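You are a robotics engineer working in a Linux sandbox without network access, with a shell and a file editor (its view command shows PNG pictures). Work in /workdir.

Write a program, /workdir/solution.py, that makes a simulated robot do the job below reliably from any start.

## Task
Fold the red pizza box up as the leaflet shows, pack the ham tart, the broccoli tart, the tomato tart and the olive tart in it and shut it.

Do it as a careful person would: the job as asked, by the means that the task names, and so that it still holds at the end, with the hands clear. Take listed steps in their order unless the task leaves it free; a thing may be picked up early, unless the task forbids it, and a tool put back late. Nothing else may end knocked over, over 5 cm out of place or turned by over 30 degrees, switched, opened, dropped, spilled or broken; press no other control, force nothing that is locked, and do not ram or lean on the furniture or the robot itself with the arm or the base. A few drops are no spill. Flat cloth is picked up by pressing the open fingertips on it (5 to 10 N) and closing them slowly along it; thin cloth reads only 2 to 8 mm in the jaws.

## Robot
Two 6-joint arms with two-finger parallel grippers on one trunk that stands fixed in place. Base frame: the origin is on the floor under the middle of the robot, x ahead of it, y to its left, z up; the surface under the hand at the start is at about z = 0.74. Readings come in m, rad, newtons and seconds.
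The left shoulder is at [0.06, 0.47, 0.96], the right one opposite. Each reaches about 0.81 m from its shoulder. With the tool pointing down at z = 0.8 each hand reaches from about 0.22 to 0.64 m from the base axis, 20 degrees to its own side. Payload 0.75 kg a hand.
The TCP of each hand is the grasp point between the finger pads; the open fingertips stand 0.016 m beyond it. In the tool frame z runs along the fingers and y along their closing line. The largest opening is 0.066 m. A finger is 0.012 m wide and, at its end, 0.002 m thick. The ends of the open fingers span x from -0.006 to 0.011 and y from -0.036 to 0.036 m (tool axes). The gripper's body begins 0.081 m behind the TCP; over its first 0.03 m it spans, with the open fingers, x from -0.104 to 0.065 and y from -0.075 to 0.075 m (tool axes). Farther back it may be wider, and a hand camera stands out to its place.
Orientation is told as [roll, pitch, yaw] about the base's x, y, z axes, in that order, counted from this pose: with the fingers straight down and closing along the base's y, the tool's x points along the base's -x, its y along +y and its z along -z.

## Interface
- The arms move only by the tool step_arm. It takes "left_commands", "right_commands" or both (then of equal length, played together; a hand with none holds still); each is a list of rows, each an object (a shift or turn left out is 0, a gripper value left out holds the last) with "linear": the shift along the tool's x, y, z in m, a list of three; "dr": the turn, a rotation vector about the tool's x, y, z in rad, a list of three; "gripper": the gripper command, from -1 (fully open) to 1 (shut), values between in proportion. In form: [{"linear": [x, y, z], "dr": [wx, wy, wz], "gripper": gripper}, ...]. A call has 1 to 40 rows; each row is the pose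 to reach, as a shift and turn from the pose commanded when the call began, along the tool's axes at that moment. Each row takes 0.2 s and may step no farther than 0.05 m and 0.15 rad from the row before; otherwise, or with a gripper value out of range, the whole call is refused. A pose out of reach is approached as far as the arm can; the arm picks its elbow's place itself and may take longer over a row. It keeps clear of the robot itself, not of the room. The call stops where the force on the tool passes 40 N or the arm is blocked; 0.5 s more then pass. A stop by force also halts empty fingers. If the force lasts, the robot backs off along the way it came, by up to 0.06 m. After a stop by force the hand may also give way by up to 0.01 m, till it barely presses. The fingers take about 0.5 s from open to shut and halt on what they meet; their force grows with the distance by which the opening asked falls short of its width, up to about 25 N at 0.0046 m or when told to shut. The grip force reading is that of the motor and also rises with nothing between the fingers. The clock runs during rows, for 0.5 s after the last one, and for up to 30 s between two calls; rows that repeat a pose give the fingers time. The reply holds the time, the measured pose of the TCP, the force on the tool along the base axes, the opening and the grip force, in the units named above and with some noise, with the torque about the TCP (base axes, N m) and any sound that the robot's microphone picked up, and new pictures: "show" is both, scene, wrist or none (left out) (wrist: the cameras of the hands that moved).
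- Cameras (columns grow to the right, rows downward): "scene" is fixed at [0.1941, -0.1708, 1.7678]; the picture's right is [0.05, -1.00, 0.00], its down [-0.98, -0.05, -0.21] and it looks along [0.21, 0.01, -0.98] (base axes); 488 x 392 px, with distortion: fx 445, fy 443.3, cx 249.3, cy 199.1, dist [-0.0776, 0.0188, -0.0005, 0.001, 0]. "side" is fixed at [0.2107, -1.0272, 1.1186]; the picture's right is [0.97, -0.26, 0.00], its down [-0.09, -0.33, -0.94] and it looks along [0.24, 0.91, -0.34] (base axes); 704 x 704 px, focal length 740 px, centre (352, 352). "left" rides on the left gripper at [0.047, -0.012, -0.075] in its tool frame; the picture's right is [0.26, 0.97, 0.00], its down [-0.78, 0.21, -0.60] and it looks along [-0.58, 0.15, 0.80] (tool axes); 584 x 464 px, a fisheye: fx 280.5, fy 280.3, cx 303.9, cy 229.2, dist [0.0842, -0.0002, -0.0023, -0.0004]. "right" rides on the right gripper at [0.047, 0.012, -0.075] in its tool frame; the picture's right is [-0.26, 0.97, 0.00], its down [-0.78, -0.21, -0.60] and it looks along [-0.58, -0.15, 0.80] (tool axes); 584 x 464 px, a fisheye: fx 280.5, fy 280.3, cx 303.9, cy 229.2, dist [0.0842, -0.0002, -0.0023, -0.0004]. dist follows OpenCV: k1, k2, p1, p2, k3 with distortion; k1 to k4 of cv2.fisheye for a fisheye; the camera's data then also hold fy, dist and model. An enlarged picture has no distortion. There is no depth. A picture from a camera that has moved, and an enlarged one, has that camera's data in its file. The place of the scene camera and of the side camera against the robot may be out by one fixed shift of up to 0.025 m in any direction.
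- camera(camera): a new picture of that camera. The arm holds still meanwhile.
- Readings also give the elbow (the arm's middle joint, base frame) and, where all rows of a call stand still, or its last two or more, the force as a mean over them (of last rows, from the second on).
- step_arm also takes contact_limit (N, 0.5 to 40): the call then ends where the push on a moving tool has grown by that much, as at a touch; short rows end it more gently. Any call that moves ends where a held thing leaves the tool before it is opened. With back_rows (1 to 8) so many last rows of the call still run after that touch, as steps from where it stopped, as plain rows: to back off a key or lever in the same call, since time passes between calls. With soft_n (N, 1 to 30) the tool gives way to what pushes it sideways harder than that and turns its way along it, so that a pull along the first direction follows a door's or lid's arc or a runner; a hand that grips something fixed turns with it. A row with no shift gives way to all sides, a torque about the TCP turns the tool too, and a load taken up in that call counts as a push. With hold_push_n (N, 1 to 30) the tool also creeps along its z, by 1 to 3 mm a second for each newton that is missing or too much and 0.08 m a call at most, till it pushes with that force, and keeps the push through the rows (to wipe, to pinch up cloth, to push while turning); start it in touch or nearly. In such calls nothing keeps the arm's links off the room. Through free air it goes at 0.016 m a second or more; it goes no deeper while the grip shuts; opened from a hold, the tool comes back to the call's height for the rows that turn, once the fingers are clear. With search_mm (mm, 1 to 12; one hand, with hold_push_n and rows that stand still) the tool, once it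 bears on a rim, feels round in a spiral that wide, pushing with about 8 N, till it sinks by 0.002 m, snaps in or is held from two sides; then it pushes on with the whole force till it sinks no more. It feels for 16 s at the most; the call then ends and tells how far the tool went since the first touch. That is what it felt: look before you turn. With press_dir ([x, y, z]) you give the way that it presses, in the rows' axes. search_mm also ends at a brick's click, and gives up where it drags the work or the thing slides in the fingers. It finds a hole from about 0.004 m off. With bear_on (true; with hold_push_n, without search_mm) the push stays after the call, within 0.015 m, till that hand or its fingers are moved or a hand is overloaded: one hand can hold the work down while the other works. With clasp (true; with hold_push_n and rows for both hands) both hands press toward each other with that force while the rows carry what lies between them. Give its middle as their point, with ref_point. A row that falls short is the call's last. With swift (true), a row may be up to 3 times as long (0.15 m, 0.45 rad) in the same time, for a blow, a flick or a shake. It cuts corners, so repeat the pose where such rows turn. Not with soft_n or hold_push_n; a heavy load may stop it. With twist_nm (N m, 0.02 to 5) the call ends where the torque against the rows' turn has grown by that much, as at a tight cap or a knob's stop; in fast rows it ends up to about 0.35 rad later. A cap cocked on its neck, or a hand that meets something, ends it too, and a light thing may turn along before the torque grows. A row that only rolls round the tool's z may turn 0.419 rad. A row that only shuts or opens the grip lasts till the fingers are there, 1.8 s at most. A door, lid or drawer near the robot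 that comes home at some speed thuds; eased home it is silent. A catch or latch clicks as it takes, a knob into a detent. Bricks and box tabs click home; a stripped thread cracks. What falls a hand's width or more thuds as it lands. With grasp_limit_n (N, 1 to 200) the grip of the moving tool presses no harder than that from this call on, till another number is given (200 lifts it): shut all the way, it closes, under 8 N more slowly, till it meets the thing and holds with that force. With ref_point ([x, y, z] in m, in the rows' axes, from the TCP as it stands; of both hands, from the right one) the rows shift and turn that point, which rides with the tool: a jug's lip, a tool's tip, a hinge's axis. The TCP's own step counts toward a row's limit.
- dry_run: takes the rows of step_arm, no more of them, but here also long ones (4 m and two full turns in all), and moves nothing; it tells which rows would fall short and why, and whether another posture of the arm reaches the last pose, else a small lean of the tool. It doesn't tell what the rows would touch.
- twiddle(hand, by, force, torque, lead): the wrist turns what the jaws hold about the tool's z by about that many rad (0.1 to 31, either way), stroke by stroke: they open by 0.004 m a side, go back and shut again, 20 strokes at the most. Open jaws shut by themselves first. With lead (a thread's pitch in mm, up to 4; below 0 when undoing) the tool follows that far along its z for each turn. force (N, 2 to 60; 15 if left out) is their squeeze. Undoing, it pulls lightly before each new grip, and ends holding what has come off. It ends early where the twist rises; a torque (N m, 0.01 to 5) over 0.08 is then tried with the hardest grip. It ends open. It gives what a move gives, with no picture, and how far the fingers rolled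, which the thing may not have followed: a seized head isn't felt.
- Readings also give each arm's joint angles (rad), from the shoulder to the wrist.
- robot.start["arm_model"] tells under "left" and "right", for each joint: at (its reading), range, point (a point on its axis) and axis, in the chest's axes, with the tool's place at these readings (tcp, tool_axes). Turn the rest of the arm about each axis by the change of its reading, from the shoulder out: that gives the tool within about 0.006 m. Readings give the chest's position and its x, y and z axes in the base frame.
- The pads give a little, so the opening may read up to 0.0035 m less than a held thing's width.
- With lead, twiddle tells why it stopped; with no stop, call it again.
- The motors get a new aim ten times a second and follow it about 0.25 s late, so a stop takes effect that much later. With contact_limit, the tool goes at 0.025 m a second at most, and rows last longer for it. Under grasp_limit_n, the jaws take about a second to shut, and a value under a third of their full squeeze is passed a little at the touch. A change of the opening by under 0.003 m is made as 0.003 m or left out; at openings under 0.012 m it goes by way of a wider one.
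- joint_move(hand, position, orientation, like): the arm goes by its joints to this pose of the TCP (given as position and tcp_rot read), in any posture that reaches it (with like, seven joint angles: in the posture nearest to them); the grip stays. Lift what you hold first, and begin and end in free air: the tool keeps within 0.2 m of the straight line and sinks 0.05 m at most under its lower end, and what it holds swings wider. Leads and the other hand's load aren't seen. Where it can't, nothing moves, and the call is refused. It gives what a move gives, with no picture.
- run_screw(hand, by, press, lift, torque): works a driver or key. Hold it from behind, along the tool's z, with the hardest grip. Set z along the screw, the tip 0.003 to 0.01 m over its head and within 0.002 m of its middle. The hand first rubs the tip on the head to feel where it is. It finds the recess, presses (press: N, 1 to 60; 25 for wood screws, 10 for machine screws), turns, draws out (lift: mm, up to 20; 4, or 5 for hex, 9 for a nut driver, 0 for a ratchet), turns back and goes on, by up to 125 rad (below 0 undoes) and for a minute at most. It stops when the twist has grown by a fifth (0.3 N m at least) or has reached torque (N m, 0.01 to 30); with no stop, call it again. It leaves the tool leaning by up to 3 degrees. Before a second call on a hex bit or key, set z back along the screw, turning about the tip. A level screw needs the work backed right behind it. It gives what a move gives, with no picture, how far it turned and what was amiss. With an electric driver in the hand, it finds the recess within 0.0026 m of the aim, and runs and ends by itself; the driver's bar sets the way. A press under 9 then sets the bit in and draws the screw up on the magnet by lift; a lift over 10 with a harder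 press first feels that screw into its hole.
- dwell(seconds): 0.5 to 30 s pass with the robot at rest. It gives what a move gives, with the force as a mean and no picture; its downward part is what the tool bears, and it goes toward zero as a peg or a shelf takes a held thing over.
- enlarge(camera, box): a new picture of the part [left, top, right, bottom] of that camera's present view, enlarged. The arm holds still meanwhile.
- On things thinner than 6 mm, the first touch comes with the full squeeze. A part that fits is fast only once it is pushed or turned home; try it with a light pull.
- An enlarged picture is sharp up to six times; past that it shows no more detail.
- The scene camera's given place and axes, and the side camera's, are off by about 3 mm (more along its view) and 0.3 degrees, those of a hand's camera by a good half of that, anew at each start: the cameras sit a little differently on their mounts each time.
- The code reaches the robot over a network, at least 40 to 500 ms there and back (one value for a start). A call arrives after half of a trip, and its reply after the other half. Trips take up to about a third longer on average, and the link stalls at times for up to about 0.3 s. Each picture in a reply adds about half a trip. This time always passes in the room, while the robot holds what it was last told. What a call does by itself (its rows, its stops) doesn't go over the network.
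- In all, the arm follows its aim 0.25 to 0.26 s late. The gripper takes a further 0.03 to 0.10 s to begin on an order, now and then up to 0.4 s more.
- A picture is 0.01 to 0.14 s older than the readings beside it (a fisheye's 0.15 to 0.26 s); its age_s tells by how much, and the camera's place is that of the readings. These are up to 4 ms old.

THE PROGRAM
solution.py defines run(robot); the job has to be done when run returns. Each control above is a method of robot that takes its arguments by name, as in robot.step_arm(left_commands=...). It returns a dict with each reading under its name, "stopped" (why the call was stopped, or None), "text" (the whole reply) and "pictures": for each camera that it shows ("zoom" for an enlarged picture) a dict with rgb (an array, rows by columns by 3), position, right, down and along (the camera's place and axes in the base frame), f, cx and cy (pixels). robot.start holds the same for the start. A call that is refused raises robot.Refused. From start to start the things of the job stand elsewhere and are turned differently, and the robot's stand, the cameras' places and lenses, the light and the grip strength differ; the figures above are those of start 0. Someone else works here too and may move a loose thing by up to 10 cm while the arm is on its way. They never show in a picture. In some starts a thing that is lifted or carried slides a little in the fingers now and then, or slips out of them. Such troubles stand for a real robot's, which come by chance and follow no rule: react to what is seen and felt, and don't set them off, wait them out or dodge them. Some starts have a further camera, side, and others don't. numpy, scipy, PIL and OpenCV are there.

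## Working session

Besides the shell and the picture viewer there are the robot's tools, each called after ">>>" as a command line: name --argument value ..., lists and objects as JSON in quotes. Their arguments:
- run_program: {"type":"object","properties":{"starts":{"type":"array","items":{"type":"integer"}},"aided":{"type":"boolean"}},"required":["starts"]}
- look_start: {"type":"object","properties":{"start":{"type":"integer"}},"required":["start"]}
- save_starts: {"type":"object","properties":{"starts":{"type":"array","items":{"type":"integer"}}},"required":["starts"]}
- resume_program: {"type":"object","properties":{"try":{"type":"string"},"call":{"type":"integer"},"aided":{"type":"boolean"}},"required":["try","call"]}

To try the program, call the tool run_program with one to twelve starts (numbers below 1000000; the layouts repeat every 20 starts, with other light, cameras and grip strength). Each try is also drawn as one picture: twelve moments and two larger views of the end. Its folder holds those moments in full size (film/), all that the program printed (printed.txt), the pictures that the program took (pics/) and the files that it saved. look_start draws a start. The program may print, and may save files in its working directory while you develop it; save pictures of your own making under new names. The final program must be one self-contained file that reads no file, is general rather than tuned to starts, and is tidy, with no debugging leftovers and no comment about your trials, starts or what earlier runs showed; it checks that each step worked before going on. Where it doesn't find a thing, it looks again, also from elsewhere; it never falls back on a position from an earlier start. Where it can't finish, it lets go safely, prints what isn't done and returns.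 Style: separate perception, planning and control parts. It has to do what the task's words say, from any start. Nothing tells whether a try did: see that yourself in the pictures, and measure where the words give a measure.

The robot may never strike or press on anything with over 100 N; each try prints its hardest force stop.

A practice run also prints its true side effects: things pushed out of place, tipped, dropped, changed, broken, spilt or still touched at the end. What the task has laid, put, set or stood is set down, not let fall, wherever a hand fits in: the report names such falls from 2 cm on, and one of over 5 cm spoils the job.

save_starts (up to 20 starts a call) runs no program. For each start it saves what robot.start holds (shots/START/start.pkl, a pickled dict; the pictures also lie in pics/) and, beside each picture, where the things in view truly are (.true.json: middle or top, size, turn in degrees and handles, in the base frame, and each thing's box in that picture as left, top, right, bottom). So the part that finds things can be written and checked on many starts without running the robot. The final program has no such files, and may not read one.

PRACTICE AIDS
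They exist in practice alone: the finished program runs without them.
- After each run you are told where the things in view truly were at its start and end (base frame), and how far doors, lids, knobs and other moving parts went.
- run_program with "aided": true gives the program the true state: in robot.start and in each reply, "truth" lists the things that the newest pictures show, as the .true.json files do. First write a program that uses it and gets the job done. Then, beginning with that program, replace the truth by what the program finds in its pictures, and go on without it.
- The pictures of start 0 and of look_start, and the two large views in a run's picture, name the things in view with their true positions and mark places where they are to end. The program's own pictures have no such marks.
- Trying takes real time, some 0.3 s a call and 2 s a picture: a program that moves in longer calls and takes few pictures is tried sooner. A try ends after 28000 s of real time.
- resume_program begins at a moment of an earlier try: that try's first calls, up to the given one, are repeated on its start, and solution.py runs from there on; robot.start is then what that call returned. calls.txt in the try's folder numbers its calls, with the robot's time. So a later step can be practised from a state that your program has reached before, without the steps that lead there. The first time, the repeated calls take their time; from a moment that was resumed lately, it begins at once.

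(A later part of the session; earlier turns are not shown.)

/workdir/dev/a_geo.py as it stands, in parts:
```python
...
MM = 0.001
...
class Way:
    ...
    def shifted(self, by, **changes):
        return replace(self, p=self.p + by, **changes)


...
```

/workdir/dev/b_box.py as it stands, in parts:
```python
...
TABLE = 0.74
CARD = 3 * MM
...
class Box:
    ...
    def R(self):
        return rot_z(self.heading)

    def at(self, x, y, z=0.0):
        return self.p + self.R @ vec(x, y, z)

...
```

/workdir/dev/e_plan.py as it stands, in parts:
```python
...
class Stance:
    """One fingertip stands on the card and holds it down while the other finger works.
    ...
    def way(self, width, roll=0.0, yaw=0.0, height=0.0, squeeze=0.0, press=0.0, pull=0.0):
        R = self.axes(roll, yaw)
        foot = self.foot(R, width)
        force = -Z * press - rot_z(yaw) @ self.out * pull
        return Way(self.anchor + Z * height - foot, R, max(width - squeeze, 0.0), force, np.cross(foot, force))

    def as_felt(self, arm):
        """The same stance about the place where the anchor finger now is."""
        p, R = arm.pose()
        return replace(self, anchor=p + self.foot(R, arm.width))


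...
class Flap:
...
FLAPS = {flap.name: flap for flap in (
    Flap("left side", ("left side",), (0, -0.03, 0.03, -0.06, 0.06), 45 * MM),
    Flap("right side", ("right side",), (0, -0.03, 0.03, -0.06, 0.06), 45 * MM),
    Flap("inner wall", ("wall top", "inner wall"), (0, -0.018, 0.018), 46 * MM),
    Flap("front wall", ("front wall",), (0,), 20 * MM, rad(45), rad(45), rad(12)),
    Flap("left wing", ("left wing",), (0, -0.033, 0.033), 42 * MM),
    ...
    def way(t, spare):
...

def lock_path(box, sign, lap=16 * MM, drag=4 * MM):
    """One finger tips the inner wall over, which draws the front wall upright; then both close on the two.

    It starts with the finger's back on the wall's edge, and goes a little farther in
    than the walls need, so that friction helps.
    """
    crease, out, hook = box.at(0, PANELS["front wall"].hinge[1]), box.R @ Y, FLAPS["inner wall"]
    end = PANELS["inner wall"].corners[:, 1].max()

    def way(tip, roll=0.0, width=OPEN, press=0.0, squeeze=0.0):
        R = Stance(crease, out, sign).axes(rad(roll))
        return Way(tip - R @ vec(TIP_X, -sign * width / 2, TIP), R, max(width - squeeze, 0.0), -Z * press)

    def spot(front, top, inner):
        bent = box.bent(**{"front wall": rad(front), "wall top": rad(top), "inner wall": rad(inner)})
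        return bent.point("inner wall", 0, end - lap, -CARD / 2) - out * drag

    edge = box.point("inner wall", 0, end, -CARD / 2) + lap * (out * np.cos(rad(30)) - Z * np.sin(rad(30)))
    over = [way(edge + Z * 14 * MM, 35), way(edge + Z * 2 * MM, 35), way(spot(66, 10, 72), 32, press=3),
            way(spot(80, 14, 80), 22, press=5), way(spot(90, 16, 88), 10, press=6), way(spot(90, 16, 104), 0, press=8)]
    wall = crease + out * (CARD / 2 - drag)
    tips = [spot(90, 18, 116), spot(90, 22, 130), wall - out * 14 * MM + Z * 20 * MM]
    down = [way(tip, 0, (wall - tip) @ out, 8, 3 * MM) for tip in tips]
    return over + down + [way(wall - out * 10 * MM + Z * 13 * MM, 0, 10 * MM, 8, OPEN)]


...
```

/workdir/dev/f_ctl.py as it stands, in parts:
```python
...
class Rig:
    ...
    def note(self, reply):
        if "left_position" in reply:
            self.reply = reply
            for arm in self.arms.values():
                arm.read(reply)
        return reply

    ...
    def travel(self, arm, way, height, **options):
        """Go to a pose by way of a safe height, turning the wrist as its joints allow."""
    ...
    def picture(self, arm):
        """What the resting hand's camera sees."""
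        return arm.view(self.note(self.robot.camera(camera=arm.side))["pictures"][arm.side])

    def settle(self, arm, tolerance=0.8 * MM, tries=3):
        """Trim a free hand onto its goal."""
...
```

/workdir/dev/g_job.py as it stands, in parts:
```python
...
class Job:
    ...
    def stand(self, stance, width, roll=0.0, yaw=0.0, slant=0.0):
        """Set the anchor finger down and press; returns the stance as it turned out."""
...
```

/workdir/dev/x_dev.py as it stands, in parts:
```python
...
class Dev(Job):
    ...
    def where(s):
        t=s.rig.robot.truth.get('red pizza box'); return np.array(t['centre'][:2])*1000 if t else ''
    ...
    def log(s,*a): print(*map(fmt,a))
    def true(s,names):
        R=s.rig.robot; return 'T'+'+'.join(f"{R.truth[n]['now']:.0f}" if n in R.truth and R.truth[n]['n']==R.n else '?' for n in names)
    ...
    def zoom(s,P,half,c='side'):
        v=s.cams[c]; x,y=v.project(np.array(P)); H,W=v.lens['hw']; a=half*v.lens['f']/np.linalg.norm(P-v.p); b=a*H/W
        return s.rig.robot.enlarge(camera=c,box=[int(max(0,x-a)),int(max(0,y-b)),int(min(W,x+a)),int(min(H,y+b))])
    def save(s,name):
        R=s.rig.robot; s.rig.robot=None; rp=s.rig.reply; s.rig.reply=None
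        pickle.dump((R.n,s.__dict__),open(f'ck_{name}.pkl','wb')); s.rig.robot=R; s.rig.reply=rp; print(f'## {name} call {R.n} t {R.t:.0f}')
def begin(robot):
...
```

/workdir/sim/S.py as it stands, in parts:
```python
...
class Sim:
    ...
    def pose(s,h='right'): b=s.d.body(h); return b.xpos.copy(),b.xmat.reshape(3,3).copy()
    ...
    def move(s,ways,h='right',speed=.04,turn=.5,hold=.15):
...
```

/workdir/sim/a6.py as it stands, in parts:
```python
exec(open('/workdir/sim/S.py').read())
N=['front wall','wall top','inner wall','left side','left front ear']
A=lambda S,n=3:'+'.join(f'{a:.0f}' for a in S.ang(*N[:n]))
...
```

```bash
cd /workdir && sed -i 's/lap=16 \* MM, drag=4 \* MM/lap=18 * MM, drag=0 * MM/' dev/e_plan.py && cat > dev/e14.py <<'E'
def run(robot):
    j=begin(robot); rig,arm=j.rig,j.right
    N=['front wall','wall top','inner wall']
    path=lock_path(j.box,1)
    rig.travel(arm,path[0],TABLE+.14); rig.settle(arm); rig.move(arm,[path[1]],speed=.01)
    for w in path[2:]:
        rig.move(arm,[w],speed=.004,hold=1)
        j.log((arm.pose()[0]-w.p)*1000,arm.width*1000,arm.grip_force,arm.force,j.true(N+['left side','left front ear']),j.where())
    rig.picture(arm); j.save('sq')
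    for k in (3,6):
        rig.move(arm,[replace(w.shifted(-Z*k*MM),force=-Z*15)],speed=.002,hold=2)
        j.log((arm.pose()[0]-w.p)*1000,arm.width*1000,arm.grip_force,arm.force,j.true(N+['left side','left front ear']))
    j.zoom(j.box.at(0,.07,.04),.12); rig.note(rig.robot.dwell(seconds=20)); j.log(j.true(N))
    rig.move(arm,[replace(w,width=.03),replace(w,width=.066),replace(w,width=.066).shifted(Z*.08)]); rig.picture(arm); j.log(j.true(N+['left side','left front ear']),j.where())
    st=Stance(j.box.at(0,-.02,CARD),j.box.R@Y,1)
    st=j.stand(st,0.)
    for d in (0,-.01,-.02):
        rig.move(arm,[st.way(0.,press=15).shifted(Y*d)],speed=.004); j.log('drag',(st.as_felt(arm).anchor-st.anchor)*1000,arm.force,j.where())
    rig.move(arm,[st.way(0.,height=.1)])
E
./mk e14.py runs/044_start0/ck_st.pkl
```

```text
(no output)
```

>>> resume_program --try "044_start0" --call 397 --aided true

```text
start 0: the program ran to its end; ended at 1114 s after 29 calls; force stops 0; side effects: none; picture: runs/045_start0/film.png
truly, at the start (base frame, m): red pizza box middle [0.376, -0.22, 0.741], turned -171.0 degrees; ham tart middle [0.365, 0.156, 0.758], turned 80.0 degrees; red pizza box inside top [0.376, -0.221, 0.743], turned -171.0 degrees; broccoli tart middle [0.377, 0.021, 0.759], turned 151.0 degrees; tomato tart middle [0.457, 0.164, 0.759], turned 106.0 degrees; olive tart middle [0.536, -0.019, 0.756], turned -139.0 degrees; red pizza box front wall middle [0.358, -0.103, 0.741], turned to -0.0 degrees (shut 90.0, open 0.0); red pizza box wall top middle [0.354, -0.073, 0.741], turned to -0.0 degrees (shut 90.0, open 0.0); red pizza box right front ear middle [0.247, -0.121, 0.741], turned to -0.0 degrees (shut 90.0, open 0.0); red pizza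 box inner wall middle [0.349, -0.044, 0.741], turned to -0.0 degrees (shut 90.0, open 0.0); red pizza box right side middle [0.264, -0.237, 0.741], turned to 0.0 degrees (shut 90.0, open 0.0); serving slate middle [0.46, 0.085, 0.744], turned -90.0 degrees; red pizza box left front ear middle [0.47, -0.087, 0.741], turned to -0.0 degrees (shut 90.0, open 0.0); red pizza box left side middle [0.488, -0.203, 0.741], turned to 0.0 degrees (shut 90.0, open 0.0); red pizza box back wall middle [0.394, -0.337, 0.741], turned to -0.0 degrees (shut 90.0, open 0.0); red pizza box right back ear middle [0.282, -0.353, 0.741], turned to 0.0 degrees (shut 90.0, open 0.0)
truly, at the end (base frame, m): red pizza box middle [0.411, -0.263, 0.742], turned -180.0 degrees; ham tart middle [0.365, 0.156, 0.758], turned 80.0 degrees; red pizza box inside top [0.411, -0.264, 0.743], turned -180.0 degrees; broccoli tart middle [0.377, 0.021, 0.759], turned 151.0 degrees; tomato tart middle [0.457, 0.164, 0.759], turned 106.0 degrees; olive tart middle [0.543, -0.015, 0.756], turned -144.0 degrees; red pizza box inner wall middle [0.41, -0.16, 0.804], turned to 60.7 degrees (shut 90.0, open 0.0); red pizza box left side middle [0.498, -0.262, 0.768], turned to 87.9 degrees (shut 90.0, open 0.0); red pizza box right side middle [0.323, -0.263, 0.768], turned to 87.9 degrees (shut 90.0, open 0.0); red pizza box left back ear middle [0.47, -0.355, 0.769], turned to 80.5 degrees (shut 90.0, open 0.0); red pizza box right back ear middle [0.353, -0.356, 0.769], turned to 81.6 degrees (shut 90.0, open 0.0); red pizza box left front ear middle [0.468, -0.172, 0.769], turned to 85.8 degrees (shut 90.0, open 0.0); red pizza box right front ear middle [0.352, -0.173, 0.769], turned to 85.7 degrees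 (shut 90.0, open 0.0); red pizza box wall top middle [0.41, -0.138, 0.787], turned to 34.0 degrees (shut 90.0, open 0.0); red pizza box front wall middle [0.41, -0.155, 0.763], turned to 51.9 degrees (shut 90.0, open 0.0); red pizza box back wall middle [0.412, -0.381, 0.741], turned to -0.0 degrees (shut 90.0, open 0.0)
truly, parts that move: red pizza box front wall turns from 90 (shut) to 0 (open) degrees: -0 at the start, -0 to 91.3 on the way, 51.9 at the end; red pizza box wall top turns from 90 (shut) to 0 (open) degrees: -0 at the start, -0 to 60.8 on the way, 34 at the end; red pizza box right front ear turns from 90 (shut) to 0 (open) degrees: -0 at the start, -0 to 96.9 on the way, 85.7 at the end; red pizza box inner wall turns from 90 (shut) to 0 (open) degrees: -0 at the start, -0 to 123.7 on the way, 60.7 at the end; red pizza box right side turns from 90 (shut) to 0 (open) degrees: 0 at the start, 0 to 88 on the way, 87.9 at the end; red pizza box left front ear turns from 90 (shut) to 0 (open) degrees: -0 at the start, -0 to 97.1 on the way, 85.8 at the end; red pizza box left side turns from 90 (shut) to 0 (open) degrees: 0 at the start, 0 to 88 on the way, 87.9 at the end; red pizza box back wall turns from 90 (shut) to 0 (open) degrees: -0 at the start, -0.1 to -0 on the way, -0 at the end
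[0.7 1.2 0.3] 65.6 0.1 [ 9.7  7.3 -4.2] T60+9+82+81+83 [ 410. -253.]
[0.4 0.4 5.4] 65.6 0.0 [-8.9 -5.2  2.1] T70+10+87+81+85 [ 410. -256.]
[1.  1.5 7.2] 65.6 0.0 [-8.4 -6.2  3.4] T78+10+94+81+87 [ 410. -256.]
[ 2.5 -0.4 14.7] 66.0 1.2 [-12.4 -12.3  13.8] T78+10+96+82+87 [ 411. -255.]
[ 2.4  5.6 10.1] 25.6 1.4 [8.3 8.3 3.1] T90+12+111+84+91 [ 413. -246.]
[ 3.2  3.  15.7] 20.2 14.3 [-12.9 -10.6  16.4] T90+15+118+84+90 [ 413. -248.]
[ 6.5  3.7 25.6] 18.0 21.5 [-12.9 -11.6  25.7] T90+21+121+85+90 [ 416. -245.]
[ 7.1  3.5 29.4] 15.6 15.3 [-16.  -16.6  30.4] T90+31+122+86+90 [ 417. -244.]
## sq call 411 t 1070
[ 7.8  6.5 22.5] 8.4 19.0 [-8.6 -8.6 25.3] T90+57+122+88+90
[ 8.3  6.5 18.1] 8.4 19.3 [-10.7  -9.1  24.7] T90+60+120+88+90
T90+61+119
T52+34+61+88+86 [ 414. -250.]
drag [ 1.8  0.9 -0. ] [ 3.2  1.7 12.4] [ 414. -250.]
drag [ 0.5 -1.5  0.1] [10.5 11.1  7.2] [ 413. -252.]
drag [ -1.4 -11.2   0. ] [ 9.3 11.6  7.5] [ 411. -261.]
```

```bash
cd /workdir && wc -l dev/*.py sim/*.py && ls runs | tail -20
```

```text
   143 dev/a_geo.py
   149 dev/b_box.py
   235 dev/c_see.py
    23 dev/cal0.py
    17 dev/e1.py
    26 dev/e10.py
     3 dev/e11.py
     8 dev/e12.py
    10 dev/e13.py
    19 dev/e14.py
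    10 dev/e15.py
    22 dev/e2.py
    16 dev/e3.py
    22 dev/e4.py
    19 dev/e5.py
    13 dev/e6.py
    23 dev/e7.py
    16 dev/e8.py
    26 dev/e9.py
   286 dev/e_plan.py
   185 dev/f_ctl.py
   200 dev/g_job.py
    33 dev/kin0.py
    70 dev/lib0.py
    11 dev/mont.py
    31 dev/pin0.py
    59 dev/vis0.py
    53 dev/x_dev.py
    84 sim/S.py
    10 sim/a1.py
    24 sim/a2.py
    24 sim/a3.py
    25 sim/a4.py
    13 sim/a5.py
    13 sim/a6.py
  1921 total
026_start0
027_start0
028_start0
029_start0
030_start0
031_start0
032_start0
033_start0
034_start0
035_start0
036_start0
037_start0
038_start0
039_start0
040_start0
041_start0
042_start0
043_start0
044_start0
045_start0
```

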